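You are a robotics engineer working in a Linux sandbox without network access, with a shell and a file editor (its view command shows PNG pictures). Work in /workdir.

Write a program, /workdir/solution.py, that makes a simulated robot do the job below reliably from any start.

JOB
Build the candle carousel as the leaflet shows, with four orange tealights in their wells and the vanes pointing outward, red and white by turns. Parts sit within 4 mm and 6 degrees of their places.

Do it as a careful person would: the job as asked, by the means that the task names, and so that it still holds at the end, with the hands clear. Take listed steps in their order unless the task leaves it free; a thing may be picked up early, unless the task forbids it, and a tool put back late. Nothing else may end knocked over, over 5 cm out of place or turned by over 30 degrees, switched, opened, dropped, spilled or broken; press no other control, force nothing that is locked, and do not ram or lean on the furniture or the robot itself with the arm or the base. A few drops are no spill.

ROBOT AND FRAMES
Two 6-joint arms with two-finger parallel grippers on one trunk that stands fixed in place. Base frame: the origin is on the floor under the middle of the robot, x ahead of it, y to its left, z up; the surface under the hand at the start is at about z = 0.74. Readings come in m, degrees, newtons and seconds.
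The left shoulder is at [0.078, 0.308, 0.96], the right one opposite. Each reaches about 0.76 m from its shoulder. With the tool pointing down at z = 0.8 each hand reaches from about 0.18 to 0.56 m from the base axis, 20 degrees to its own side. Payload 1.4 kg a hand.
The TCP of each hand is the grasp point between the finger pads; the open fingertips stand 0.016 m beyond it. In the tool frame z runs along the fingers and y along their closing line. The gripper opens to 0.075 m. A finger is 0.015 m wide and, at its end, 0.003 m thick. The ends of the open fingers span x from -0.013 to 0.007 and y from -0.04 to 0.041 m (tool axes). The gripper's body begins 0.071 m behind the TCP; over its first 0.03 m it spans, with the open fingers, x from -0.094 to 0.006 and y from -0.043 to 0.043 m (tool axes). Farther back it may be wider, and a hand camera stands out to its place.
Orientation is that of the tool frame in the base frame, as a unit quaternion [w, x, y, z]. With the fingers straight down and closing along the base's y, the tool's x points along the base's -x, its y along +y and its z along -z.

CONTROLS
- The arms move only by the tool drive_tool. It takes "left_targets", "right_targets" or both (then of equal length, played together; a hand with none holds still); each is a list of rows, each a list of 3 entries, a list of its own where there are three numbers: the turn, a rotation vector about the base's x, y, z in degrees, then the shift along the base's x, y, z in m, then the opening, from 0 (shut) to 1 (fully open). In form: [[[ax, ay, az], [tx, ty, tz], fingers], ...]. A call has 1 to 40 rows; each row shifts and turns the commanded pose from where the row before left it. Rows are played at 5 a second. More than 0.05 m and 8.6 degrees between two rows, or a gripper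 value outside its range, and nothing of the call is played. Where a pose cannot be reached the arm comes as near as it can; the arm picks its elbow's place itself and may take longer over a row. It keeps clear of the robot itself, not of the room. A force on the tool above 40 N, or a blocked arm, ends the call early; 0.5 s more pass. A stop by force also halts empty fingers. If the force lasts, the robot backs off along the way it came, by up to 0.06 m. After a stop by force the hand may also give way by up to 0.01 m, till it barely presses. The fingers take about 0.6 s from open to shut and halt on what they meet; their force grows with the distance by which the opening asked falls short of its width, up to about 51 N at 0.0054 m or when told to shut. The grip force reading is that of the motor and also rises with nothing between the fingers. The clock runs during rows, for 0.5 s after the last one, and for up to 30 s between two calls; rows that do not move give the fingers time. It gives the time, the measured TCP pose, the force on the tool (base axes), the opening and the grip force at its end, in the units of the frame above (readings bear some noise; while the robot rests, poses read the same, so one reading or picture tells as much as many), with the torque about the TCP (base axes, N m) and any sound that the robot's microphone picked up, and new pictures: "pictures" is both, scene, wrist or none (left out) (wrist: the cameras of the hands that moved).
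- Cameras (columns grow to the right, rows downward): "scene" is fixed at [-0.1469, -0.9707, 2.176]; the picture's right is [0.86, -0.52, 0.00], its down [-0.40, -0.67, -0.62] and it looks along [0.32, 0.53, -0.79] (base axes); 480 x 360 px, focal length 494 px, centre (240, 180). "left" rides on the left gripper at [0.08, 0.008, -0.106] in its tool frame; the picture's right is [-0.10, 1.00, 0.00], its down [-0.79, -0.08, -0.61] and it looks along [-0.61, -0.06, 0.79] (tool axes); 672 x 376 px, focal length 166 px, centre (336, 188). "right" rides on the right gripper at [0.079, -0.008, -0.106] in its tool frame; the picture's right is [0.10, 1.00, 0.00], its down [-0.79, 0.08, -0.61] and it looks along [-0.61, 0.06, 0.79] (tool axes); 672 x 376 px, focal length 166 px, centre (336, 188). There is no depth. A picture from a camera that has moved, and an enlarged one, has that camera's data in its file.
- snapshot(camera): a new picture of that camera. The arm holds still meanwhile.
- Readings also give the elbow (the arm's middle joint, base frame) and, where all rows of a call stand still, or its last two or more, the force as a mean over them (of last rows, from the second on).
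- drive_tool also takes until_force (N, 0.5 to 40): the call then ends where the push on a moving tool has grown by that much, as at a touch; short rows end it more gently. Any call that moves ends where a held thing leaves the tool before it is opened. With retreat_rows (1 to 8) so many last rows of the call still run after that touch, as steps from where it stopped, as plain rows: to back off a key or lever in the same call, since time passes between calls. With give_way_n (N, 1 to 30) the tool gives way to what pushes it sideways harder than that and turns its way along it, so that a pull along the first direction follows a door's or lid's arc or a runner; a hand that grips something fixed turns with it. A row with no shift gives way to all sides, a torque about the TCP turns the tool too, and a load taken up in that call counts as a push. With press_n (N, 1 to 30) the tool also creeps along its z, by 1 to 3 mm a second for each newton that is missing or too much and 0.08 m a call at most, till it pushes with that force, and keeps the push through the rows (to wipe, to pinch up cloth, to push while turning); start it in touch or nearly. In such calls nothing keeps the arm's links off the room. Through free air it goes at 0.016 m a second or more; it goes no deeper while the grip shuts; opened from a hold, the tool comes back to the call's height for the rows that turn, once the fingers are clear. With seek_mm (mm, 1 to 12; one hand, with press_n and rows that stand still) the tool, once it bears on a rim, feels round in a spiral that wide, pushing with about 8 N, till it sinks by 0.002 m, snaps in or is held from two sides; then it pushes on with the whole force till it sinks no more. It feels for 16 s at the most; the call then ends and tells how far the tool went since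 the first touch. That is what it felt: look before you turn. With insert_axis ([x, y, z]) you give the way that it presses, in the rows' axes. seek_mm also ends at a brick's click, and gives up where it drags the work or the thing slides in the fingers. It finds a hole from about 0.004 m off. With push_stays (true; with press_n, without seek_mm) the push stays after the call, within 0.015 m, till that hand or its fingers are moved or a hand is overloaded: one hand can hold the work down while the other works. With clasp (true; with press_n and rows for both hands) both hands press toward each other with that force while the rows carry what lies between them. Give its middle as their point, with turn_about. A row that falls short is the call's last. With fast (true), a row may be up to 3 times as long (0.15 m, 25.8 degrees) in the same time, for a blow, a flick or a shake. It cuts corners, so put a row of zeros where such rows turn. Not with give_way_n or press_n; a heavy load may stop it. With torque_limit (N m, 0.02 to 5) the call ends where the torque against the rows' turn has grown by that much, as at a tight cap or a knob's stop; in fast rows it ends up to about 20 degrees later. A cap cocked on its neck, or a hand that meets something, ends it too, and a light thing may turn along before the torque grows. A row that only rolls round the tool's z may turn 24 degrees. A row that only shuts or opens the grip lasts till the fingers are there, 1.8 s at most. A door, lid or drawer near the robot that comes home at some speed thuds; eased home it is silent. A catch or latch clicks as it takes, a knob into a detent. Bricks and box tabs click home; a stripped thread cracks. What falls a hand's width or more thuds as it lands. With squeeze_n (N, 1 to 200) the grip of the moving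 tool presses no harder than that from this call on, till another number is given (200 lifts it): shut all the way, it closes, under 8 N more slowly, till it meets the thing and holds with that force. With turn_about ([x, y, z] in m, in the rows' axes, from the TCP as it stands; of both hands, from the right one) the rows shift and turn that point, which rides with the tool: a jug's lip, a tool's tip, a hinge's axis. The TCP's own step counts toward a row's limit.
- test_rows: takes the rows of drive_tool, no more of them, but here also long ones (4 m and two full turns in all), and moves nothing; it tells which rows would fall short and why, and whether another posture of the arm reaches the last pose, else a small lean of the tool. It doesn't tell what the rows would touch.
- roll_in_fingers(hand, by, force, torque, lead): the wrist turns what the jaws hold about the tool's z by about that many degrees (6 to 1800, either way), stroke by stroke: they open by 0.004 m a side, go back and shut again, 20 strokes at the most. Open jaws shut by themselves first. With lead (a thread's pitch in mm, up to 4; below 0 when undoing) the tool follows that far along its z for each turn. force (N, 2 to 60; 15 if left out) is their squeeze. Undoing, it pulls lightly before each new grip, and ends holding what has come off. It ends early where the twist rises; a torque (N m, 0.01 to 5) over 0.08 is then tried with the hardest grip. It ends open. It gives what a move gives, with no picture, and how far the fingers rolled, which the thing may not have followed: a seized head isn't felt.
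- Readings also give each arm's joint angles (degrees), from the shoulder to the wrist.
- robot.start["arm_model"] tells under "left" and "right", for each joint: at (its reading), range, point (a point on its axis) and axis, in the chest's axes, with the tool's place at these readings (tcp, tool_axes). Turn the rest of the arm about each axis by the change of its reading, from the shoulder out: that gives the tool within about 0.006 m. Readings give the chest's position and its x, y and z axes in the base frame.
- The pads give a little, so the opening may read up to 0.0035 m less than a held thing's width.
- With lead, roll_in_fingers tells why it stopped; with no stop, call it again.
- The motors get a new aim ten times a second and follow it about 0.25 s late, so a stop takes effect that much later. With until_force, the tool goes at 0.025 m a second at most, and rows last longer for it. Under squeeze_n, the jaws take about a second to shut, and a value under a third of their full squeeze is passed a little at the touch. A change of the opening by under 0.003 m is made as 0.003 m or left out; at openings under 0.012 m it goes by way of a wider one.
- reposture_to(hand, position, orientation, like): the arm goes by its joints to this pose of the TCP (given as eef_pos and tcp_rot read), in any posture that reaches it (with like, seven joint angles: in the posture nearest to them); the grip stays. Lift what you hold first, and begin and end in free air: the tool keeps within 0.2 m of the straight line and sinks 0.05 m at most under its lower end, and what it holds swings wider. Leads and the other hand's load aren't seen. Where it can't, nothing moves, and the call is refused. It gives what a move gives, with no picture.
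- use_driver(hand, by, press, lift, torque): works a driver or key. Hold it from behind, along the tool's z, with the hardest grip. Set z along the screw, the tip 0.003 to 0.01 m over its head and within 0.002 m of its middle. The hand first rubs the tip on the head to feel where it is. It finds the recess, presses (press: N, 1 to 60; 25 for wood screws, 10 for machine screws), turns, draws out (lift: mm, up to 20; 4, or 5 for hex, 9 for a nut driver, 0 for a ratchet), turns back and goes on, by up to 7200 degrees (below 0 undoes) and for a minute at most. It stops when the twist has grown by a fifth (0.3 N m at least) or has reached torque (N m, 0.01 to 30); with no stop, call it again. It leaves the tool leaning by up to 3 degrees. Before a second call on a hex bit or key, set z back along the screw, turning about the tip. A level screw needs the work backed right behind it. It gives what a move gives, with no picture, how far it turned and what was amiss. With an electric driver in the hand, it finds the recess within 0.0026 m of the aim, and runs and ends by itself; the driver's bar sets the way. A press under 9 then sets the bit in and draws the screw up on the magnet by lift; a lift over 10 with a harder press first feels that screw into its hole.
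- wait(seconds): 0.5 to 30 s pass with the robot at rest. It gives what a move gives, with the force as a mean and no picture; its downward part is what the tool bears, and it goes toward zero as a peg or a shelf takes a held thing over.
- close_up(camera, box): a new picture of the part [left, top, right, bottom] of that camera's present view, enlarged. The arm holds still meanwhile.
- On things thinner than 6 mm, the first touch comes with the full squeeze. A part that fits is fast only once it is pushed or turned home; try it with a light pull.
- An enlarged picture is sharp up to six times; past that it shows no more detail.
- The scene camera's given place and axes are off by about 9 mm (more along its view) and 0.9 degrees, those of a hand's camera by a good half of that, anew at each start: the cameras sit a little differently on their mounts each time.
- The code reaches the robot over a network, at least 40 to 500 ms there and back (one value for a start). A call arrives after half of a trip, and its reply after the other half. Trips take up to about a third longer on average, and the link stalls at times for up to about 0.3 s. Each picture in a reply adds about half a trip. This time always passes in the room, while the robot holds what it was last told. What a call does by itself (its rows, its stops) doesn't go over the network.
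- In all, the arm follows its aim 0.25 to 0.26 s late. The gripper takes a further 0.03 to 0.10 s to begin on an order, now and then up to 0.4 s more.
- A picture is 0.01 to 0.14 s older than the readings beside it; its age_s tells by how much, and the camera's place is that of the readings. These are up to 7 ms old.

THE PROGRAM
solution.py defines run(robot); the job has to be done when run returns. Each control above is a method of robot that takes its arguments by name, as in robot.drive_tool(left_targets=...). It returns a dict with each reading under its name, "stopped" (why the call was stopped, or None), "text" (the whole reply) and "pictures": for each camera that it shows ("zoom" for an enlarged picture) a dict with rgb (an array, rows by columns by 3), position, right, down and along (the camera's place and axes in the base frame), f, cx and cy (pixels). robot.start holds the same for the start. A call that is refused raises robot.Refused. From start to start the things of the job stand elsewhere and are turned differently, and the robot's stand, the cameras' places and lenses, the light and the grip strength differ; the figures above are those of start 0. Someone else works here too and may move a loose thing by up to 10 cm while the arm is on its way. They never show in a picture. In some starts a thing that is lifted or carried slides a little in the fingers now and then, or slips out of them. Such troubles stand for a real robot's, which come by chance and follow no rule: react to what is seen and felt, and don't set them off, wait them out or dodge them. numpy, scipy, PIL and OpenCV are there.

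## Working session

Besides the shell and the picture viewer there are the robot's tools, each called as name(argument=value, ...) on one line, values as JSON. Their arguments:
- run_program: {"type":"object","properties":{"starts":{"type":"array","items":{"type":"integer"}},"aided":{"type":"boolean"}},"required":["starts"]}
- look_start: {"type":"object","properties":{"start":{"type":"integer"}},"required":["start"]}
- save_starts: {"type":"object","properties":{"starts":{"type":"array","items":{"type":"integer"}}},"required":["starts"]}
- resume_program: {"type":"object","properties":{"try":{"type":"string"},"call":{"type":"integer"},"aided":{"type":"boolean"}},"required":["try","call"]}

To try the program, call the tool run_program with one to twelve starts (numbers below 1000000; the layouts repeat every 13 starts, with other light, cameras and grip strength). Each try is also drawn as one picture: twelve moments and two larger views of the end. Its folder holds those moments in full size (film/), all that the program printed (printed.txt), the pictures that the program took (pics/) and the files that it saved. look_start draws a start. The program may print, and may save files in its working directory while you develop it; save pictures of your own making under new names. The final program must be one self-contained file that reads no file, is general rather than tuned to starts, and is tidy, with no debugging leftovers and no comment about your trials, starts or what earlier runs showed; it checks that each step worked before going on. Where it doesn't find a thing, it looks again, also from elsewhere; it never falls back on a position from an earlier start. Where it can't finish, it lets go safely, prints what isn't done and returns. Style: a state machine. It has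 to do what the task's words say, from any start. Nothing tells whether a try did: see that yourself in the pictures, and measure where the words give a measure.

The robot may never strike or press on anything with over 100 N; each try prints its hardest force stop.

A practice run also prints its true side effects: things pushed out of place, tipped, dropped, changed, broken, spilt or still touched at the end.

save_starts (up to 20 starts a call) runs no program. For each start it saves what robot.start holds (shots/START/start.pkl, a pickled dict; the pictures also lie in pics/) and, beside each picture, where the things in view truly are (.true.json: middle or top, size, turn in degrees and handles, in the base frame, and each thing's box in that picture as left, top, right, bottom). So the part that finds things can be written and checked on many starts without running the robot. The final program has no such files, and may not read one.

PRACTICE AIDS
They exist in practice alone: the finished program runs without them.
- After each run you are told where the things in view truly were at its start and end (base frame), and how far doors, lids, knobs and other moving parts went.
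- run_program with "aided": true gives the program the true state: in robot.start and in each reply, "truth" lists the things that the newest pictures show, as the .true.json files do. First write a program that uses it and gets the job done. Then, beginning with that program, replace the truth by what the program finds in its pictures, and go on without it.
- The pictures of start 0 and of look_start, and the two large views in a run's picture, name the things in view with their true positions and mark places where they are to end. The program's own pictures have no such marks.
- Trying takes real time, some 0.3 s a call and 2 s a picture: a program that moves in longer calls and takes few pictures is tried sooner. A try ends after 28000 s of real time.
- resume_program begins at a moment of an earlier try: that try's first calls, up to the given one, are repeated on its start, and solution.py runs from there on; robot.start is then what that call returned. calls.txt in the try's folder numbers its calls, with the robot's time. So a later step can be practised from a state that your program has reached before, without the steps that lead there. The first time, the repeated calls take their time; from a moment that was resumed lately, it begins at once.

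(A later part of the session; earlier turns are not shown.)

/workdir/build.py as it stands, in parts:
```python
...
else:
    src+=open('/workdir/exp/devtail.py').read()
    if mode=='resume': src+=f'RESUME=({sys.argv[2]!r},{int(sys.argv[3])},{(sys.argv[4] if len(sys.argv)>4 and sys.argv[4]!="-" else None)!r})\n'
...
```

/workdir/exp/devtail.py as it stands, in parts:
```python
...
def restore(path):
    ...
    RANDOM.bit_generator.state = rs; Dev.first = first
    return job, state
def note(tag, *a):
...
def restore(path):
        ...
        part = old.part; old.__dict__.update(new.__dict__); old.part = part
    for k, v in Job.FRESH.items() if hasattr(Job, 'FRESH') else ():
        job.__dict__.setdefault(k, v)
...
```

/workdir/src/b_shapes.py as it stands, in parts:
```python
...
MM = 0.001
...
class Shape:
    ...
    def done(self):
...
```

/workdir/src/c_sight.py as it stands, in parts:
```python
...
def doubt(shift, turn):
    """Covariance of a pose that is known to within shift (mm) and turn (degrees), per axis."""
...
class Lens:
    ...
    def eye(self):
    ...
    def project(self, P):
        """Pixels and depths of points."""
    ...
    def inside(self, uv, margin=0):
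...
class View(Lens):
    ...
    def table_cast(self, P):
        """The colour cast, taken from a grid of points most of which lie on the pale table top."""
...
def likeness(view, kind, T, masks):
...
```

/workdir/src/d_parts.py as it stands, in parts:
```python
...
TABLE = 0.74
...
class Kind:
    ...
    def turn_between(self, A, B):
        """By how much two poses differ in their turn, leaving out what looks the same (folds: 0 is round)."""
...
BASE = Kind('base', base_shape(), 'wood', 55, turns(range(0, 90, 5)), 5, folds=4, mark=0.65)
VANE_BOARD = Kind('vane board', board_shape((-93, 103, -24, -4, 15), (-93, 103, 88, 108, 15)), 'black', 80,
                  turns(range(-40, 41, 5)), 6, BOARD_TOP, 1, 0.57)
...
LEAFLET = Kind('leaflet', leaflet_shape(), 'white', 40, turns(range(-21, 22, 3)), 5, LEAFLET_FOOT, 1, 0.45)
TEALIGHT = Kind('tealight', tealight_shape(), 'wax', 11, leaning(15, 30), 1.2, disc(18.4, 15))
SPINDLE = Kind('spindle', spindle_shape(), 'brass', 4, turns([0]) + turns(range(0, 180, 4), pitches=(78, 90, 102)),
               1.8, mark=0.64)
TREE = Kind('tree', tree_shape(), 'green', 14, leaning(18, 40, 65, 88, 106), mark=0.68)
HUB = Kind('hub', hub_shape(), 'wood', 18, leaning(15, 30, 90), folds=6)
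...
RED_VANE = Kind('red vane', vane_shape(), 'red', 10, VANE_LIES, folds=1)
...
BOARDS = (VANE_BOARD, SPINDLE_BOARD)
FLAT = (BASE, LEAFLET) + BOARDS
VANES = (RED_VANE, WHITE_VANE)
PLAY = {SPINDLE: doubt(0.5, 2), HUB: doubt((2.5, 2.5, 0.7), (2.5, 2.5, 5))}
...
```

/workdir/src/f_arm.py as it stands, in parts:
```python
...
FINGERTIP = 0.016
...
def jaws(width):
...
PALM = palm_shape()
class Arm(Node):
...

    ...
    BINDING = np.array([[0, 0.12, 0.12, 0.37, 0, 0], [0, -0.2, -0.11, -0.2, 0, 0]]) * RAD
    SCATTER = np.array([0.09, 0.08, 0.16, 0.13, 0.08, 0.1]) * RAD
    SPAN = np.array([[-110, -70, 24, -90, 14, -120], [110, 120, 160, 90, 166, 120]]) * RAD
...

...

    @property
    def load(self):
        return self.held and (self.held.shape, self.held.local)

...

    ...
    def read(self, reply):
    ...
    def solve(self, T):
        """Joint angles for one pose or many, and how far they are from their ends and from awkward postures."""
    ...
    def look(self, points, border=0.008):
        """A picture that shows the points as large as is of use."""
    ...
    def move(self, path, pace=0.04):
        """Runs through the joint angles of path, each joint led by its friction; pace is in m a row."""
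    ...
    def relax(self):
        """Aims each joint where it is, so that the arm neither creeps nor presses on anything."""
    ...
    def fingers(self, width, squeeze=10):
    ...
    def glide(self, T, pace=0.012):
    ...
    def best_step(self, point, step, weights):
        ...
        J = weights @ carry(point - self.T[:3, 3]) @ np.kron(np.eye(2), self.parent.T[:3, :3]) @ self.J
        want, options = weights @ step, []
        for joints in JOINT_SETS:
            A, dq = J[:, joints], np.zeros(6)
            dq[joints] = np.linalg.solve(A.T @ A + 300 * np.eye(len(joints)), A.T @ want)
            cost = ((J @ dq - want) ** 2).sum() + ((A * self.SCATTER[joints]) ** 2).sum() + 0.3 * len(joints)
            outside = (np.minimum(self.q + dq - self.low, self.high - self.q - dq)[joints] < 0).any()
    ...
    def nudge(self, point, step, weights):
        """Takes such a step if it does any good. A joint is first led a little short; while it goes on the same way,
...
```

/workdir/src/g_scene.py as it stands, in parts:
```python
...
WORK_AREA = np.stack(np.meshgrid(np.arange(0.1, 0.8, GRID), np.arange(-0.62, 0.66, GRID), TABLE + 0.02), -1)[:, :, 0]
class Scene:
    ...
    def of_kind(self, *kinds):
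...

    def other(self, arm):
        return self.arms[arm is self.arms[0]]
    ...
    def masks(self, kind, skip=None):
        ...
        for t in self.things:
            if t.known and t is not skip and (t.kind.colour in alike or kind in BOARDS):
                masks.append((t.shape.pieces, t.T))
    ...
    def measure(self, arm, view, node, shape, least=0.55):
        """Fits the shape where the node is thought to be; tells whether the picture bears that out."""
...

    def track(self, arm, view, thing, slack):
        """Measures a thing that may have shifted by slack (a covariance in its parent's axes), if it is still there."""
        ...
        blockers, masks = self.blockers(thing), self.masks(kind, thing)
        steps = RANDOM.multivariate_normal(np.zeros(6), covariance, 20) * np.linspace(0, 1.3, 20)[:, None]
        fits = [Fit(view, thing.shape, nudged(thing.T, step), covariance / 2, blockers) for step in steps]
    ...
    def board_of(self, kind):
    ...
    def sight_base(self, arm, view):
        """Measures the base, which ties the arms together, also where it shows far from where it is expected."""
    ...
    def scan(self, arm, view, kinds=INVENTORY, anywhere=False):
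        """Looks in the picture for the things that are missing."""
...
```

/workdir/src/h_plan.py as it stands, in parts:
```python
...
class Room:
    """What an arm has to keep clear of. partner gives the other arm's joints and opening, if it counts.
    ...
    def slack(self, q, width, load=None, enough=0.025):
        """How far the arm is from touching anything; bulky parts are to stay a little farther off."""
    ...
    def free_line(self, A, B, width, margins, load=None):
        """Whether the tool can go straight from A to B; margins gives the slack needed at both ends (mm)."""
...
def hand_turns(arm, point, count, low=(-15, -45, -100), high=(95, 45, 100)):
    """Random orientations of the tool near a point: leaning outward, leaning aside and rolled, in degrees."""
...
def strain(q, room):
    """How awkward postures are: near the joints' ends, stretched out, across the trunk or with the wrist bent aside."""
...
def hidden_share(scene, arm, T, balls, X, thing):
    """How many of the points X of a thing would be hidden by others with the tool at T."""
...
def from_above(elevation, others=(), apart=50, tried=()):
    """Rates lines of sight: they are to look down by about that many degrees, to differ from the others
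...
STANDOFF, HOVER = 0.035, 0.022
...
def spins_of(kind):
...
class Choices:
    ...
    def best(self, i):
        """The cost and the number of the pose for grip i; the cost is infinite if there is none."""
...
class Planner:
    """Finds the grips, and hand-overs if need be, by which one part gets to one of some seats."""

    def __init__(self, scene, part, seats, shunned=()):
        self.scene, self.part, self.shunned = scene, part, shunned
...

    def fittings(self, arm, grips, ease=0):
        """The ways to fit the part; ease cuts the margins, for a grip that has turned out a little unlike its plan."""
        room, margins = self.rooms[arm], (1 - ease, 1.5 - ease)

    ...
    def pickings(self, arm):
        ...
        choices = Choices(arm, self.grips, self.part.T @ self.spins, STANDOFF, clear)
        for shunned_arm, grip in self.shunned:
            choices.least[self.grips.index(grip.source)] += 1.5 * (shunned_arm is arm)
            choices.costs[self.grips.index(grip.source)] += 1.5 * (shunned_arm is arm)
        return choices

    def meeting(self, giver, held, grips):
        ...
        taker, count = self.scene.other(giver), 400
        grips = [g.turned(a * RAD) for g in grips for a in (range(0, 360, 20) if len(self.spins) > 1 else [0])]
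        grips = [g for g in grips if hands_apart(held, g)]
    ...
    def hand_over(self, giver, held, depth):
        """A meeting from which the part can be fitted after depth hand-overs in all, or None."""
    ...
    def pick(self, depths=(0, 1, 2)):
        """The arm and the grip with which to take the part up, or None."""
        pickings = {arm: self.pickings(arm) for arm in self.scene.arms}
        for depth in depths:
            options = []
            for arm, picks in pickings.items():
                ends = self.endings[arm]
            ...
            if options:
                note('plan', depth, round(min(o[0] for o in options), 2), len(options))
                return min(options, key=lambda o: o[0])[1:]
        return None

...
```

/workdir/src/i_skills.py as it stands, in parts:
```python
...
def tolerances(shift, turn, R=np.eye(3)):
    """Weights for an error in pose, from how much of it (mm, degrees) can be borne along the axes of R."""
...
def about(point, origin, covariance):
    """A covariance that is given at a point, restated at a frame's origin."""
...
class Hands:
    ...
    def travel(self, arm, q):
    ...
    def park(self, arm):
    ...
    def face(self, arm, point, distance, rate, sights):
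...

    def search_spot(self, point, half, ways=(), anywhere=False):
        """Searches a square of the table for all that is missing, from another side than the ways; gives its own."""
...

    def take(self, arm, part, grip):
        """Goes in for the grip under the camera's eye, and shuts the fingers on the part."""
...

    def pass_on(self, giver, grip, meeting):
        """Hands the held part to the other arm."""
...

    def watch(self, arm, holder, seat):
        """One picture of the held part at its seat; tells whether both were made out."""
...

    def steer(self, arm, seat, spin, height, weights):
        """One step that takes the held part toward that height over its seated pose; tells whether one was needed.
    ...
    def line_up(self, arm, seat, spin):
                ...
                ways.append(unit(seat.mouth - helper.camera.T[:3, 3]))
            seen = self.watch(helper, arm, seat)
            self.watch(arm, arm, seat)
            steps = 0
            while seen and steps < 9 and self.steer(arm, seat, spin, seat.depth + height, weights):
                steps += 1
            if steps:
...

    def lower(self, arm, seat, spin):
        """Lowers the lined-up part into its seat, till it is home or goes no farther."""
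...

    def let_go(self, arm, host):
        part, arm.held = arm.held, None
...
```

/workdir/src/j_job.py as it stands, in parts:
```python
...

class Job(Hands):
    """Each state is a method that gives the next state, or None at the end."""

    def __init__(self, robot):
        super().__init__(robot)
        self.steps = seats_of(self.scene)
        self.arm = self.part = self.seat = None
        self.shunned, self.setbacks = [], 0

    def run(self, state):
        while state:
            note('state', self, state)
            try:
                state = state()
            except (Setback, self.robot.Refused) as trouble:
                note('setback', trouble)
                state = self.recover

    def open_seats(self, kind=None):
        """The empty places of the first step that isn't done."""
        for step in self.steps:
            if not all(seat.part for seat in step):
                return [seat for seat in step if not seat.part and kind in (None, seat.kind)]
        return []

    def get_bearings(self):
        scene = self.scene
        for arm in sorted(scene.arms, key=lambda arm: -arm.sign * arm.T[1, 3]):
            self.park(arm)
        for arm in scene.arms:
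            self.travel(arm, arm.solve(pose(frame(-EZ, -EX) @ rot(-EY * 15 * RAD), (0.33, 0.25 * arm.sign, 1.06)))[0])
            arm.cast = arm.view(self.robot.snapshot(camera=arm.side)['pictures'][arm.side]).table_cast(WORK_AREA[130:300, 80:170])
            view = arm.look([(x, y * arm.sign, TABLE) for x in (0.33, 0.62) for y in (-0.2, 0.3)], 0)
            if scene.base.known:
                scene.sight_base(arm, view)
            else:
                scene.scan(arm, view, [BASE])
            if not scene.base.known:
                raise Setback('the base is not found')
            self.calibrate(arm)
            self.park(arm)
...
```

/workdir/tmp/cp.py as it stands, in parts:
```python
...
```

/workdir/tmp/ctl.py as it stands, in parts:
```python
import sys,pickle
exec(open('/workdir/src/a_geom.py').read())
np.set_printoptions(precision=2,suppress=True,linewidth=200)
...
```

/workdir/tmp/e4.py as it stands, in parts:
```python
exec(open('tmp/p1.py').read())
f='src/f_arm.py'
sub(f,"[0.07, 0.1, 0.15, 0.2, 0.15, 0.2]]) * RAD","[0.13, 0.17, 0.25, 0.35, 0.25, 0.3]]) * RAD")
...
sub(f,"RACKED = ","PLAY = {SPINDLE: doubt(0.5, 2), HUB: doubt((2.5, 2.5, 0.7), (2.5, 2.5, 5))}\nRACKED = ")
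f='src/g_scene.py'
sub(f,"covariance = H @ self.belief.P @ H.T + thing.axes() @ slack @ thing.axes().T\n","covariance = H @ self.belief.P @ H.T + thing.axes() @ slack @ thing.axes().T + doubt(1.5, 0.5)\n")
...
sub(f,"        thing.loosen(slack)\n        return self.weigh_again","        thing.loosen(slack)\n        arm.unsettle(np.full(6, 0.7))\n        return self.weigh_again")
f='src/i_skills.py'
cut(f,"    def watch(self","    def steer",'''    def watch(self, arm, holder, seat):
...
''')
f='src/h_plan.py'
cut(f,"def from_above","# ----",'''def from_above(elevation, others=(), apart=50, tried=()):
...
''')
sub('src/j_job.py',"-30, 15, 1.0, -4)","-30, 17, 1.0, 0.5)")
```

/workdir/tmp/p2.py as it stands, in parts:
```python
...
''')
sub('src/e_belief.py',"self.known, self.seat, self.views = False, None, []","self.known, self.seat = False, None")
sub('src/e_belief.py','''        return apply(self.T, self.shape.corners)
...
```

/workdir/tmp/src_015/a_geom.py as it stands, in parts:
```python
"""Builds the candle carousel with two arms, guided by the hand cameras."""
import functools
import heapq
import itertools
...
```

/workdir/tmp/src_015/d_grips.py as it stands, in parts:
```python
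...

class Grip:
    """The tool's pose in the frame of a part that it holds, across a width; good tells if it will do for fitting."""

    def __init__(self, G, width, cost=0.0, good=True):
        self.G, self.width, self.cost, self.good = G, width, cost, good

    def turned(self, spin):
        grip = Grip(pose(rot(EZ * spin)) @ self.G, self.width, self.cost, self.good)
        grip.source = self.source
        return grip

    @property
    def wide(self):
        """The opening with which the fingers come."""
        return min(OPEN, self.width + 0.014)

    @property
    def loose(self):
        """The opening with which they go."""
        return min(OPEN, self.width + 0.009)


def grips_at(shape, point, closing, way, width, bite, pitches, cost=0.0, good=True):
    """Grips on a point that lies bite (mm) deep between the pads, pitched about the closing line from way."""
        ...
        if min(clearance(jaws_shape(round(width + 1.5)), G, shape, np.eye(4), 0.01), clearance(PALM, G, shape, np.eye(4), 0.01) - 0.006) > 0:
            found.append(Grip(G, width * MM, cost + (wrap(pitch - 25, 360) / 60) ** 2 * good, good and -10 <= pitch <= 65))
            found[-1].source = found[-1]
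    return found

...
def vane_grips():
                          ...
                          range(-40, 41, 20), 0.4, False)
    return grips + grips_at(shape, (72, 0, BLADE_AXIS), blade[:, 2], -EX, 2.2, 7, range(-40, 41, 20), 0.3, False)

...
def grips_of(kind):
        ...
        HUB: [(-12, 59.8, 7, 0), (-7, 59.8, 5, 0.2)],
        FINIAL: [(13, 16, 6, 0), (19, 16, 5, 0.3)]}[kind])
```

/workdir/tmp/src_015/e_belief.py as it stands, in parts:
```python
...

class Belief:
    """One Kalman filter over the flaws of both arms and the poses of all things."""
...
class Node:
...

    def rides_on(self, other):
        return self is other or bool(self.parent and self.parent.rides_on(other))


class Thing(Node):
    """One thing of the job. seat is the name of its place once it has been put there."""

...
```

```bash
cd /workdir; cp -r src tmp/src_019; cat > tmp/e5.py <<'EOF'
exec(open('tmp/p1.py').read())
sub('src/a_geom.py',"import functools\n","import contextlib\nimport functools\n")
f='src/f_arm.py'
sub(f,"SCATTER = np.array([0.09, 0.08, 0.16, 0.13, 0.08, 0.1]) * RAD","SCATTER = np.array([0.08, 0.09, 0.15, 0.13, 0.08, 0.1]) * RAD")
sub(f,"        want, options = weights @ step, []\n","        want, options = weights @ step, []\n        scatter = self.SCATTER / (1, 1, math.sin(self.q[2] / 2), 1, 1, 1)\n")
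sub(f,"((A * self.SCATTER[joints]) ** 2)","((A * scatter[joints]) ** 2)")

f='src/d_grips.py'
cut(f,"class Grip:","    @property\n    def wide",'''class Grip:
    """The tool's pose in the frame of a part that it holds, across a width. good tells if it will do for fitting.
    A grip that is askew takes the part by its edges; the pads may then turn it square."""

    def __init__(self, G, width, cost=0.0, good=True, askew=False, source=None):
        self.G, self.width, self.cost, self.good, self.askew, self.source = G, width, cost, good, askew, source or self

    def turned(self, spin):
        return Grip(pose(rot(EZ * spin)) @ self.G, self.width, self.cost, self.good, self.askew, self.source)

    def fits(self, width):
        """Whether fingers that have shut to this width can have the part between them."""
        return (0.008 if self.askew else self.width) - 0.004 < width < self.width + 0.005

''')
sub(f,"def grips_at(shape, point, closing, way, width, bite, pitches, cost=0.0, good=True):","def grips_at(shape, point, closing, way, width, bite, pitches, cost=0.0, good=True, askew=False):")
sub(f,"good and -10 <= pitch <= 65))\n            found[-1].source = found[-1]\n","good and -10 <= pitch <= 65, askew))\n")
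sub(f,"    return grips + grips_at(shape, (72, 0","""    for roll in np.array([-65, -50, -35, -20, 20, 35, 50, 65]) * RAD:
        R, width = rot(roll * EX), 8 * math.cos(roll) + 12.5 * abs(math.sin(roll))
        grips += grips_at(shape, (14, 0, 6.25), R[:, 1], -R[:, 2], width, 6, range(-40, 41, 20), 1.5 + abs(roll), False, True)
    return grips + grips_at(shape, (72, 0""")
sub(f,"FINIAL: [(13, 16, 6, 0), (19, 16, 5, 0.3)]","FINIAL: [(13, 16, 6, 0.2), (18, 16, 5, 0), (22, 16, 4, 0.3)]")

f='src/e_belief.py'
sub(f,"    def rides_on(self, other):\n        return self is other or bool(self.parent and self.parent.rides_on(other))\n",'''    @contextlib.contextmanager
    def supposed_turned(self, spin):
        """For planning: as if the frame had turned about its z axis."""
        local, self.local = self.local, self.local @ pose(rot(EZ * spin))
        try:
            yield
        finally:
            self.local = local
''')
sub(f,"seat is the name of its place once it has been put there.","seat is its place once it has been put there.")

f='src/g_scene.py'
sub(f,"(t.kind.colour in alike or kind in BOARDS)","(t.kind.colour in alike or kind in BOARDS or t.kind is LEAFLET)")
sub(f,"    def track(self, arm, view, thing, slack):","    def track(self, arm, view, thing, slack, tries=20):")
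sub(f,"covariance, 20) * np.linspace(0, 1.3, 20)[:, None]","covariance, tries) * np.linspace(0, 1.3, tries)[:, None]")
sub(f,"    def other(self, arm):",'''    def loose(self):
        return [t for t in self.things if t.kind not in FLAT and not t.seat]

    def other(self, arm):''')

f='src/h_plan.py'
sub(f,"        for shunned_arm, grip in self.shunned:\n            choices.least[self.grips.index(grip.source)] += 1.5 * (shunned_arm is arm)\n            choices.costs[self.grips.index(grip.source)] += 1.5 * (shunned_arm is arm)\n",
"""        for G in self.shunned:
            alike = np.array([np.linalg.norm(gap(G, grip.G) / np.repeat([0.01, 0.35], 3)) < 1 for grip in self.grips])
            choices.least += 1.5 * alike
            choices.costs += 1.5 * alike[:, None]
""")
sub(f,'"""The arm and the grip with which to take the part up, or None."""','"""The cost, the arm and the grip with which to take the part up, or None."""')
sub(f,"                return min(options, key=lambda o: o[0])[1:]\n","                return min(options, key=lambda o: o[0])\n")
sub(f,"                note('plan', depth, round(min(o[0] for o in options), 2), len(options))\n","")
sub(f,"for a in (range(0, 360, 20) if len(self.spins) > 1 else [0])]","for a in (range(0, 360, 20) if len(self.spins) > 1 else [0]) if not g.askew]")
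open(f,'a').write('''

def swept(T, hub, turn):
    """The poses through which T passes as it is turned with the hub."""
    steps = np.linspace(0, turn, int(abs(turn) / (5 * RAD)) + 2)
    return steps, np.array([turn_about(hub.T[:3, 3], hub.T[:3, 2] * a) @ T for a in steps])


def fork_for(scene, hub, turn):
    """The arm, the seated vane and the grip with which the hub can be swung farthest toward the turn, and how far."""
    options = []
    for arm, vane, grip in itertools.product(scene.arms, scene.of_kind(*VANES), grips_of(RED_VANE)):
        if vane.seat and grip.good:
            steps, tools = swept(vane.T @ grip.G, hub, turn)
            costs = np.maximum.accumulate(strain(*arm.solve(tools)))
            costs += grip.cost + 2.5 * np.abs(steps - turn)
            k = np.argmin(costs)
            if costs[k] < np.inf and abs(steps[k]) > 15 * RAD:
                options.append((costs[k], arm, vane, grip, steps[k]))
    for _, arm, vane, grip, reach in sorted(options, key=lambda option: option[0])[:150]:
        free = True
        for step in (0, reach, reach / 2):
            with hub.supposed_turned(step):
                T = vane.T @ grip.G
                free = free and Room(scene, arm, skip=vane).free_line(T, backed(T, STANDOFF), grip.loose, (2, 3))
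        if free:
            return arm, vane, grip, reach
    raise Setback('no way is found to turn the hub')


def resting_place(scene, arm):
    """The tool's pose for laying the held part down on a free spot, as low and as upright as may be."""
    part, count, base = arm.held, 4000, scene.base.middle
    places = RANDOM.uniform((0.32, base[1] - 0.33, 0), (0.48, base[1] + 0.33, 0), (count, 3))
    T = poses(hand_turns(arm, places.mean(0), count, (-15, -60, -120), (80, 60, 120)), places)
    upward = (T @ part.local)[:, 2]
    lowest = (upward[:, :3] @ part.shape.corners.T).min(1)
    T[:, 2, 3] = TABLE + RANDOM.choice((0.003, 0.012), count) - lowest - upward[:, 3]
    cost = strain(*arm.solve(T)) + 100 * (T[:, 2, 3] + upward[:, 3] + upward[:, :3] @ part.shape.middle)
    cost += 8 * np.arccos(upward[:, 2].clip(-1, 1)) * (part.kind in (TEALIGHT, TREE, HUB, *VANES))
    room = Room(scene, arm)
    for i in np.argsort(cost)[:1500]:
        if (cost[i] < np.inf and room.free_line(T[i], shifted(T[i], STANDOFF * EZ), arm.grip.wide, (2, 12), arm.load)
                and room.free_line(T[i], backed(T[i], STANDOFF), arm.grip.wide, (2, 4))):
            return T[i]
    raise Setback(f'no free spot is found for the {part.kind.name}')
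''')

f='src/i_skills.py'
cut(f,"    def take(self","    def pass_on",'''    def look_round(self, arm, part):
        """Makes sure of the loose things near a part; those that have gone are no longer known."""
        scene = self.scene
        near = [t for t in scene.loose() if t.known and t is not part and np.linalg.norm(t.middle - part.middle) < 0.13]
        view = arm.look(np.vstack([t.corners for t in near])) if near else None
        for thing in near:
            points, _ = thing.sight()
            if view.inside(view.project(points)[0]).all() and hidden_share(scene, arm, arm.T, np.zeros((0, 3)), points, thing) < 0.25:
                thing.known = scene.track(arm, view, thing, doubt(3, 6))

    def reach_in(self, arm, part, grip, opening, guide, slack):
        """Brings the open fingers to a grip on the part, with the camera on the guide: the part or what bears it."""
        arm.fingers(opening)
        self.travel(arm, arm.solve(backed(part.T @ grip.G, STANDOFF))[0])
        for distance in (0.014, 0):
            if not self.scene.track(arm, self.scene.look(arm, guide, guide.corners), guide, slack):
                raise Setback(f'the {guide.kind.name} is not where it was')
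            arm.glide(backed(part.T @ grip.G, distance), 0.008)
        for _ in range(6):
            if not arm.nudge(arm.T[:3, 3], gap(arm.T, part.T @ grip.G), tolerances((1.2, 1.5, 1), 4, arm.T[:3, :3])):
                break

    def take(self, arm, part, grip):
        """Shuts the fingers on the part."""
        self.reach_in(arm, part, grip, grip.wide, part, doubt(2, 3))
        note('grasp', arm, part, grip)
        arm.fingers(0, part.kind.squeeze)
        note('width', round(arm.width / MM, 1), round(grip.width / MM, 1))
        if not grip.fits(arm.width):
            arm.fingers(grip.wide)
            part.loosen(doubt(4, 8))
            raise Setback(f'the fingers missed the {part.kind.name}')

    def own(self, arm, part, grip):
        """From now on the part rides in the hand, centred and squared by the pads."""
        part.attach(arm)
        pinch = apply(part.local @ grip.G, (0, 0, FINGERTIP - 0.004))
        across = EY * np.sign(grip.G[1, 1]) if grip.askew and arm.width < 0.0095 else grip.G[:3, 1]
        local = turn_about(pinch, swing(part.local[:3, :3] @ across, EY)) @ part.local
        local = shifted(local, -pinch[1] * EY)
        covariance = doubt(2, 10) if grip.askew else doubt((1.2, 0.4, 1.2), (1.2, 3, 1.2))
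        part.reset(local, arm, about(pinch, local[:3, 3], covariance))
        arm.held, arm.grip = part, grip

    def feel_held(self, arm):
        if not arm.grip.fits(arm.width):
            raise Setback(f'the {arm.held.kind.name} is no longer in the grip')

    def sight_held(self, arm, view, holder, tries=20):
        """Measures the part in the holder's hand, which may have slid in the fingers; more tries search farther."""
        part = holder.held
        slide = doubt(3, 15) if holder.grip.askew else doubt((4, 0.6, 4), (3, 10, 3))
        return self.scene.track(arm, view, part, about(FINGERTIP * EZ, part.local[:3, 3], slide * tries / 20), tries)

    def check_held(self, arm):
        """After a move: the part is still in the hand, and where. If need be, the other camera comes to look."""
        scene, part, helper = self.scene, arm.held, self.scene.other(arm)
        self.feel_held(arm)
        part.loosen(about(FINGERTIP * EZ, part.local[:3, 3], doubt((0.4, 0.1, 0.4), (0.3, 0.8, 0.3))))
        view = scene.look(arm, part, part.corners, 0.012)
        if self.sight_held(arm, view, arm) or self.sight_held(arm, view, arm, 80):
            return
        self.face(helper, part.middle, 0.18, from_above(30, [unit(part.middle - view.eye)]), [part.sight()])
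        if not self.sight_held(helper, scene.look(helper, part, part.corners, 0.03), arm, 120):
            raise Vanished(f'the {part.kind.name} does not show in the hand')

    def pick_up(self, arm, part, grip):
        self.take(arm, part, grip)
        self.own(arm, part, grip)
        arm.glide(shifted(arm.T, STANDOFF * EZ), 0.006)
        self.check_held(arm)

''')
sub(f,"            seen = self.watch(helper, arm, seat)\n            self.watch(arm, arm, seat)\n","""            seen = self.watch(helper, arm, seat)
            self.watch(arm, arm, seat)
            if self.off_axis(seat, part) > 0.025:
                raise Setback(f'the place for the {part.kind.name} is not where it was')
""")
cut(f,"    def watch(self","    def steer",'''    def sight_host(self, arm, view, host):
        if host in self.scene.of_kind(*PLAY):
            return self.scene.track(arm, view, host, PLAY[host.kind])
        return self.scene.measure(arm, view, host, host.shape)

    def watch(self, arm, holder, seat):
        """One picture of the held part at its seat; tells whether both were made out."""
        scene, part, host = self.scene, holder.held, seat.host
        near = [p for p in part.corners if np.linalg.norm(p - seat.mouth) < 0.13]
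        view = scene.look(arm, host, [*near, *(seat.mouth + 0.035 * np.vstack([np.eye(3), -np.eye(3)]))])
        found = self.sight_host(arm, view, host)
        if self.sight_held(arm, view, holder) and found:
            return True
        if host.kind is BASE and not found:
            scene.sight_base(arm, scene.look(arm, host, host.corners, 0.08))
        return False

''')
sub(f,"    def lower(self",'''    def off_axis(self, seat, part):
        return np.linalg.norm(apply(inv(seat.T) @ part.T, seat.tip)[:2])

    def lower(self''')
cut(f,"    def let_go",None,'''    def let_go(self, arm, host=None):
        part, arm.held = arm.held, None
        part.attach(host)
        arm.fingers(arm.grip.loose)
        arm.glide(backed(arm.T, STANDOFF), 0.008)
        part.loosen(doubt(1.5, 3))

    def lay_down(self, arm):
        self.park(self.scene.other(arm))
        T = resting_place(self.scene, arm)
        self.travel(arm, arm.solve(shifted(T, STANDOFF * EZ))[0])
        arm.glide(T, 0.005)
        self.let_go(arm)

    def sits(self, seat, part):
        """Whether the part is believed to be in its seat, within the play that it has there."""
        shift = np.linalg.norm(apply(part.T, seat.tip) - apply(seat.T, seat.tip))
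        turn = part.kind.turn_between(part.T, seat.T) if part.kind in VANES else angle(part.T[:3, 2], seat.T[:3, 2])
        note('seated', part, seat, (shift / MM, turn / RAD))
        return shift < (0.0035 if part.kind is TREE else 0.0028) and turn < 5.5 * RAD

    def confirm(self, seat, part):
        """Looks whether a part sits in its seat: first from where the hands are, then from other sides."""
        scene, ways = self.scene, []
        for attempt in range(3):
            seen = 0
            for arm in scene.arms:
                if attempt:
                    rate = from_above(40, ways[-1:], 60, ways[:-1])
                    self.face(arm, part.middle, 0.13 + 0.7 * part.shape.radius, rate, [part.sight(), seat.host.sight(seat.mouth)])
                view = scene.look(arm, part, [*part.corners, *(seat.mouth + 0.04 * np.vstack([np.eye(3), -np.eye(3)]))])
                ways.append(unit(part.middle - view.eye))
                self.sight_host(arm, view, seat.host)
                seen += scene.track(arm, view, part, doubt(2, 5))
            if seen and self.sits(seat, part):
                return True
        return False

    def sight_rotor(self, arm, hub):
        """Finds how the hub is turned: roughly from its vanes, then from its sockets."""
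        scene, vanes = self.scene, [t for t in self.scene.of_kind(*VANES) if t.seat]
        rim = np.array([hub.T[:3, 3] + 0.105 * heading(a) for a in np.arange(12) * math.pi / 6])
        self.face(arm, hub.T[:3, 3], 0.19, from_above(55), [(rim, None), hub.sight()])
        view, masks = arm.look(rim), [(jaws(a.width).pieces + PALM.pieces[:2], a.T) for a in scene.arms]

        def agreement(spin):
            with hub.supposed_turned(spin):
                return sum(likeness(view, vane.kind, vane.T, masks) for vane in vanes) - 0.03 * abs(spin)

        spin = max(np.arange(-180, 180, 4) * RAD, key=agreement)
        note('rotor', round(spin / RAD), round(agreement(spin), 2), len(vanes))
        hub.local = hub.local @ pose(rot(EZ * spin))
        hub.loosen(PLAY[HUB])
        if not self.sight_host(arm, view, hub):
            raise Setback('the hub is not made out')

    def turn_hub(self, hub, turn):
        """Straddles a seated vane with open fingers and swings the hub round by it, as far as the arm can."""
        arm, vane, grip, reach = fork_for(self.scene, hub, turn)
        note('fork', arm.side, round(turn / RAD), round(reach / RAD))
        self.park(self.scene.other(arm))
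        self.reach_in(arm, vane, grip, grip.loose, hub, PLAY[HUB])
        arm.move(list(arm.solve(swept(vane.T @ grip.G, hub, reach)[1][1:])[0]), 0.008)
        hub.local = hub.local @ pose(rot(EZ * (reach - np.sign(reach) * 5 * RAD)))
        arm.glide(backed(arm.T, STANDOFF), 0.006)
        self.sight_rotor(arm, hub)
''')
sub('src/e_belief.py',"class Belief:",'class Vanished(Setback):\n    """A thing is not to be seen where it should be."""\n\n\nclass Belief:')
sub(f,"""    def search_spot(self, point, half, ways=(), anywhere=False):""","""    def search_spot(self, point, half, ways=(), anywhere=False):""")

f='src/j_job.py'
cut(f,"class Job(Hands):",None,'''class Job(Hands):
    """Each state is a method that gives the next state, or None at the end."""

    MOST_SETBACKS, MOST_IN_A_ROW = 60, 14

    def __init__(self, robot):
        super().__init__(robot)
        self.steps, self.hub = seats_of(self.scene), self.scene.of_kind(HUB)[0]
        self.uncalibrated = list(self.scene.arms)
        self.arm = self.part = self.seats = self.seat = self.spin = self.turn = self.trouble = None
        self.shunned, self.last_seen = {thing: [] for thing in self.scene.things}, {}
        self.setbacks = self.in_a_row = self.with_this_grip = self.turns = self.reviews = 0

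    def run(self, state):
        while state:
            note('state', self, state)
            try:
                state = state()
            except (Setback, self.robot.Refused) as trouble:
                note('setback', trouble)
                self.trouble, self.setbacks, self.in_a_row = trouble, self.setbacks + 1, self.in_a_row + 1
                hopeless = self.setbacks > self.MOST_SETBACKS or self.in_a_row > self.MOST_IN_A_ROW
                state = self.finish if hopeless else self.recover

    def open_seats(self, kind=None):
        """The empty places of the first step that isn't done."""
        for step in self.steps:
            if not all(seat.part for seat in step):
                return [seat for seat in step if not seat.part and kind in (None, seat.kind)]
        return []

    def spots(self, thing):
        """Squares of the table in which to look for a thing, the likeliest first: middle, half size, off the boards too."""
        board, base = self.scene.board_of(thing.kind), self.scene.base.middle
        if thing.kind is LEAFLET:
            yield from [(base + (0.2, 0, 0), 0.18, False)] * 2
            return
        if thing in self.last_seen:
            yield from [(self.last_seen[thing], half, True) for half in (0.13, 0.07, 0.17)]
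        side = -1 if thing.kind in VANES + (VANE_BOARD,) else 1
        for x, y, half in [(0, 0, 0.17)] + [(x, y, 0.11) for x in (-0.11, 0.11) for y in (-0.08, 0.08)] + [(0, 0, 0.17)]:
            yield (board.middle if board.known else base + (0.02, 0.27 * side, 0)) + (x, y, 0), half, self.scene.surveyed
        if thing.kind not in FLAT:
            yield from [(np.array([x, base[1] + y * side, TABLE]), 0.12, True) for y in (0, 0.22, 0.44, -0.22, -0.44) for x in (0.35, 0.57)]

    def search(self, thing):
        ways = {}
        for point, half, anywhere in self.spots(thing):
            if not thing.known:
                with contextlib.suppress(Setback):
                    ways.setdefault(half, []).append(self.search_spot(point, half, ways.get(half, [])[-1:], anywhere))

    def lose(self, thing):
        thing.attach(None)
        thing.known, self.last_seen[thing] = False, np.array([*thing.middle[:2], TABLE])

    def get_bearings(self):
        """Finds the base, and learns on it how each arm and its camera truly stand."""
        scene, arm = self.scene, self.uncalibrated[0]
        for each in sorted(scene.arms, key=lambda a: -a.sign * a.T[1, 3]):
            self.park(each)
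        lookout = (0.33, (0.25, 0.15, 0.33)[self.in_a_row % 3] * arm.sign, 1.06)
        self.travel(arm, arm.solve(pose(frame(-EZ, -EX) @ rot(-EY * 15 * RAD), lookout))[0])
        arm.cast = arm.view(self.robot.snapshot(camera=arm.side)['pictures'][arm.side]).table_cast(WORK_AREA[130:300, 80:170])
        view = arm.look([(x, y * arm.sign, TABLE) for x in (0.33, 0.62) for y in (-0.2, 0.3)], 0)
        if scene.base.known:
            scene.sight_base(arm, view)
        else:
            scene.scan(arm, view, [BASE])
        if not scene.base.known:
            raise Setback('the base is not found')
        self.calibrate(arm)
        self.uncalibrated.pop(0)
        return self.get_bearings if self.uncalibrated else self.survey

    def survey(self):
        scene = self.scene
        for thing in sorted(scene.things, key=lambda t: t.kind is LEAFLET):
            self.search(thing)
        note('missing', [t.kind.name for t in scene.things if not t.known])
        note('things', scene)
        scene.surveyed = True
        return self.choose

    def options(self, seats, loose):
        """Ways to go on, the best first: hand-overs, a limit to the cost, a turn of the hub, seats and a part.
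        The wells are filled from the far side, as the hand leans over the near ones."""
        shoulder = self.nearer_arm(loose[0].middle).shoulder
        seats = sorted(seats, key=lambda seat: -np.linalg.norm(seat.mouth - shoulder))
        turnable = seats[0].kind in VANES and len(seats) < 6 and self.turns < 5
        turns = sorted(range(-150, 181, 30), key=abs) if turnable else [0]
        for depth, limit in ((0, 1.8), (0, np.inf), (1, np.inf), (2, np.inf)):
            for turn, seat, part in itertools.product(turns, seats, loose):
                if part.kind is seat.kind:
                    yield depth, limit + 0.5 * (turn == 0), turn * RAD, seat, part

    def choose(self):
        """Settles on the next part and its seat."""
        scene, seats = self.scene, self.open_seats()
        if not seats:
            return self.review
        needed = [t for t in scene.loose() if t.kind in [seat.kind for seat in seats]]
        for thing in needed:
            self.search(thing)
        loose = sorted((t for t in needed if t.known), key=lambda t: (len(self.shunned[t]), t.middle[0]))
        if not loose:
            self.in_a_row += 4
            raise Setback(f'the {needed[0].kind.name} is not found')
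        planners = {part: Planner(scene, part, [], self.shunned[part]) for part in loose}
        for depth, limit, turn, seat, part in self.options(seats, loose):
            with self.hub.supposed_turned(turn):
                plan = planners[part].toward([seat]).pick((depth,))
            if plan and plan[0] < limit:
                note('plan', part.kind.name, depth, round(plan[0], 2), round(turn / RAD), plan[1].side)
                self.part, self.seats, self.turn = part, [seat], turn
                return self.turn_rotor if turn else self.locate
        self.part, self.seats = loose[self.in_a_row % len(loose)], None
        return self.locate

    def turn_rotor(self):
        self.turns += 1
        self.turn_hub(self.hub, self.turn)
        return self.choose

    def locate(self):
        """Takes a close look at the part and at what lies round it."""
        part, arm = self.part, self.nearer_arm(self.part.middle)
        self.park(self.scene.other(arm))
        if not self.inspect(arm, part):
            self.lose(part)
            raise Setback(f'the {part.kind.name} is not where it was')
        note('things', self.scene, part)
        known = [t for t in self.scene.loose() if t.known]
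        self.look_round(arm, part)
        for thing in known:
            if not thing.known:
                note('gone', thing.kind.name)
                self.lose(thing)
                self.search(thing)
        return self.pick

    def pick(self):
        part = self.part
        planner = Planner(self.scene, part, [], self.shunned[part])
        for self.seats in filter(None, (self.seats, self.open_seats(part.kind))):
            plan = planner.toward(self.seats).pick()
            if plan:
                break
        else:
            raise Setback(f'no grip is found for the {part.kind.name}')
        _, self.arm, grip = plan
        self.shunned[part].append(grip.source.G)
        self.with_this_grip = 0
        self.park(self.scene.other(self.arm))
        self.pick_up(self.arm, part, grip)
        return self.carry

    def carry(self):
        """Goes to the seat if the grip will do for that; else passes the part to the other hand."""
        arm, part = self.arm, self.part
        square = arm.grip.askew and abs(part.local[1, 1]) > 0.99
        held = Grip(inv(part.local), min(arm.grip.width, arm.width + 0.003), good=arm.grip.good or square)
        planner = Planner(self.scene, part, [])
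        for seats in (self.seats, self.open_seats(part.kind)):
            cost, j = planner.toward(seats).fittings(arm, [held], 2.5).best(0) if held.good else (np.inf, None)
            if cost < np.inf:
                self.seat, self.spin = planner.places[j]
                return self.fit
        meeting = planner.hand_over(arm, held, 1) or planner.hand_over(arm, held, 2)
        if not meeting:
            return self.put_aside
        self.pass_on(arm, *meeting[1:])
        self.arm, self.with_this_grip = self.scene.other(arm), self.with_this_grip + 0.5
        return self.carry if self.with_this_grip < 4 else self.put_aside

    def put_aside(self):
        """Lays the part down, so as to take it up in a better way."""
        self.lay_down(self.arm)
        raise Setback(f'the {self.part.kind.name} had to be laid down')

    def fit(self):
        self.line_up(self.arm, self.seat, self.spin)
        self.insert(self.arm, self.seat, self.spin)
        self.let_go(self.arm, self.seat.host)
        return self.check

    def check(self):
        part, seat = self.part, self.seat
        seat.part = part.seat = None
        if not self.confirm(seat, part):
            part.attach(None)
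            raise Setback(f'the {part.kind.name} does not sit in its place')
        seat.part, part.seat = part, seat
        self.in_a_row = self.turns = 0
        return self.review if self.reviews and not self.open_seats() else self.choose

    def review(self):
        """Looks the whole carousel over; what is not clearly in its place gets a closer check."""
        scene, ways = self.scene, []
        self.reviews += 1
        unsure = [seat for step in self.steps for seat in step if seat.kind is not SPINDLE]
        middle = (self.hub.middle + scene.base.middle) / 2
        for arm, elevation in zip(scene.arms * 2, (55, 55, 30, 30)):
            if unsure:
                self.park(scene.other(arm))
                self.face(arm, middle, 0.25, from_above(elevation, ways, 40), [seat.part.sight() for seat in unsure])
                view = arm.look(np.vstack([seat.part.corners for seat in unsure] + [self.hub.corners]), 0.015)
                ways.append(unit(middle - view.eye))
                scene.measure(arm, view, scene.base, scene.base.shape)
                self.sight_host(arm, view, self.hub)
                unsure = [s for s in unsure if not (scene.track(arm, view, s.part, doubt(1, 2)) and self.sits(s, s.part))]
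        note('unsure', [s.kind.name for s in unsure])
        if unsure and self.reviews < 4:
            self.seat, self.part = unsure[0], unsure[0].part
            return self.check
        return self.finish

    def recover(self):
        """After a setback: finds out what the hands have, draws them clear, and takes the job up again."""
        scene, part = self.scene, self.part
        for arm in scene.arms:
            arm.relax()
        holder = next((arm for arm in scene.arms if arm.held), None)
        if holder and (not holder.grip.fits(holder.width) or (isinstance(self.trouble, Vanished) and holder.width < 0.003)):
            holder.held = None
            self.lose(part)
            holder.fingers(holder.grip.loose)
        for arm in scene.arms:
            if not arm.held and self.room(arm).slack(arm.q, arm.width) < 0.004:
                with contextlib.suppress(Setback):
                    arm.glide(backed(arm.T, STANDOFF), 0.008)
        if holder and holder.held:
            self.arm, self.with_this_grip = holder, self.with_this_grip + 1
            if self.seat and self.seat.kind is part.kind and self.off_axis(self.seat, part) < 0.02:
                rise = self.seat.depth + HOVER - self.height_over(self.seat, part)
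                holder.glide(shifted(holder.T, np.clip(rise, 0.002, 0.16) * self.seat.T[:3, 2]), 0.006)
            return self.carry if self.with_this_grip < 4 else self.put_aside
        if self.uncalibrated or not scene.surveyed:
            return self.get_bearings if self.uncalibrated else self.survey
        return self.choose

    def finish(self):
        """Lays down what is still held, takes the hands away, and tells what isn't done."""
        for arm in sorted(self.scene.arms, key=lambda arm: not arm.held):
            for step in [self.lay_down] * bool(arm.held) + [self.park]:
                with contextlib.suppress(Setback, self.robot.Refused):
                    step(arm)
        missing = [seat.kind.name for step in self.steps for seat in step if not seat.part]
        print(f'Not in place: {", ".join(missing)} ({self.trouble}).' if missing else 'The carousel is built.')


def run(robot):
    job = Job(robot)
    job.run(job.get_bearings)
''')
f='src/h_plan.py'
cut(f,"    def __init__(self, scene, part, seats, shunned=()):","    def fittings",'''    def __init__(self, scene, part, shunned=()):
        self.scene, self.part, self.shunned = scene, part, shunned
        self.grips, self.spins = grips_of(part.kind), spins_of(part.kind)
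        self.rooms = {arm: Room(scene, arm, skip=part) for arm in scene.arms}
        self.starts = {arm: self.pickings(arm) for arm in scene.arms}
        self.places = self.endings = None

    def toward(self, seats):
        self.places = [(seat, spin) for seat in seats for spin in self.spins]
        self.endings = {arm: self.fittings(arm, self.grips) for arm in self.scene.arms}
        return self

''')
sub(f,"room, margins = self.rooms[arm], (1 - ease, 1.5 - ease)","room, margins = Room(self.scene, arm, skip=self.part), (1 - ease, 1.5 - ease)")
sub(f,"        pickings = {arm: self.pickings(arm) for arm in self.scene.arms}\n","")
sub(f,"for arm, picks in pickings.items():","for arm, picks in self.starts.items():")
f='src/j_job.py'
sub(f,"Planner(scene, part, [], self.shunned[part])","Planner(scene, part, self.shunned[part])")
sub(f,"Planner(self.scene, part, [], self.shunned[part])","Planner(self.scene, part, self.shunned[part])")
sub(f,"Planner(self.scene, part, [])","Planner(self.scene, part)")
f='exp/devtail.py'
cut(f,"    for k, v in Job.FRESH","    return job, state",'''    if not isinstance(job.shunned, dict):
        job.hub = job.scene.of_kind(HUB)[0]; job.uncalibrated = []; job.shunned = {t: [] for t in job.scene.things}; job.last_seen = {}
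        job.in_a_row = job.with_this_grip = job.turns = job.reviews = 0; job.trouble = None
''') if False else None
s=open(f).read(); i=s.index("    for k, v in Job.FRESH")
open(f,'w').write(s[:i]+'''    if not isinstance(job.shunned, dict):
        job.hub = job.scene.of_kind(HUB)[0]; job.uncalibrated = []; job.shunned = {t: [] for t in job.scene.things}; job.last_seen = {}
        job.in_a_row = job.with_this_grip = job.turns = job.reviews = 0; job.trouble = None
    return job, state
''')
EOF
./py tmp/e5.py && ./py build.py dev && cat > tmp/g5.py <<'EOF'
exec(open('tmp/cp.py').read())
import time
m,job=at('019_start2',681)
t=time.time(); print(job.choose(),time.time()-t)
print(job.turn, m.fork_for(job.scene,job.hub,job.turn or 1)[::3],time.time()-t)
for part in job.scene.of_kind(*m.VANES):
    if part.seat: continue
    P=m.Planner(job.scene,part).toward(job.open_seats(part.kind)); t=time.time(); p=P.pick()
    print(part.middle,p and (round(p[0],2),p[1].side,p[2].askew,p[2].G[:3,2]),time.time()-t)
EOF
./py tmp/g5.py
```

```text
dev 2498 lines
681 plan white vane 0 1.55 -60 right
<bound method Job.turn_rotor of <sol.Job object at 0x7f4a8928d160>> 0.27781009674072266
-1.0471975511965976 (<sol.Arm object at 0x7f4a8928d400>, np.float64(-1.0471975511965976)) 0.357067346572876
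[ 0.61 -0.18  0.75] (np.float64(6.56), 'right', True, array([-0.34,  0.72, -0.6 ])) 0.550032377243042
[ 0.45 -0.34  0.75] (np.float64(6.78), 'right', True, array([ 0.34,  0.54, -0.77])) 0.6144590377807617
[ 0.53 -0.3   0.77] (np.float64(3.29), 'right', False, array([-0.26,  0.  , -0.97])) 0.812854528427124
```

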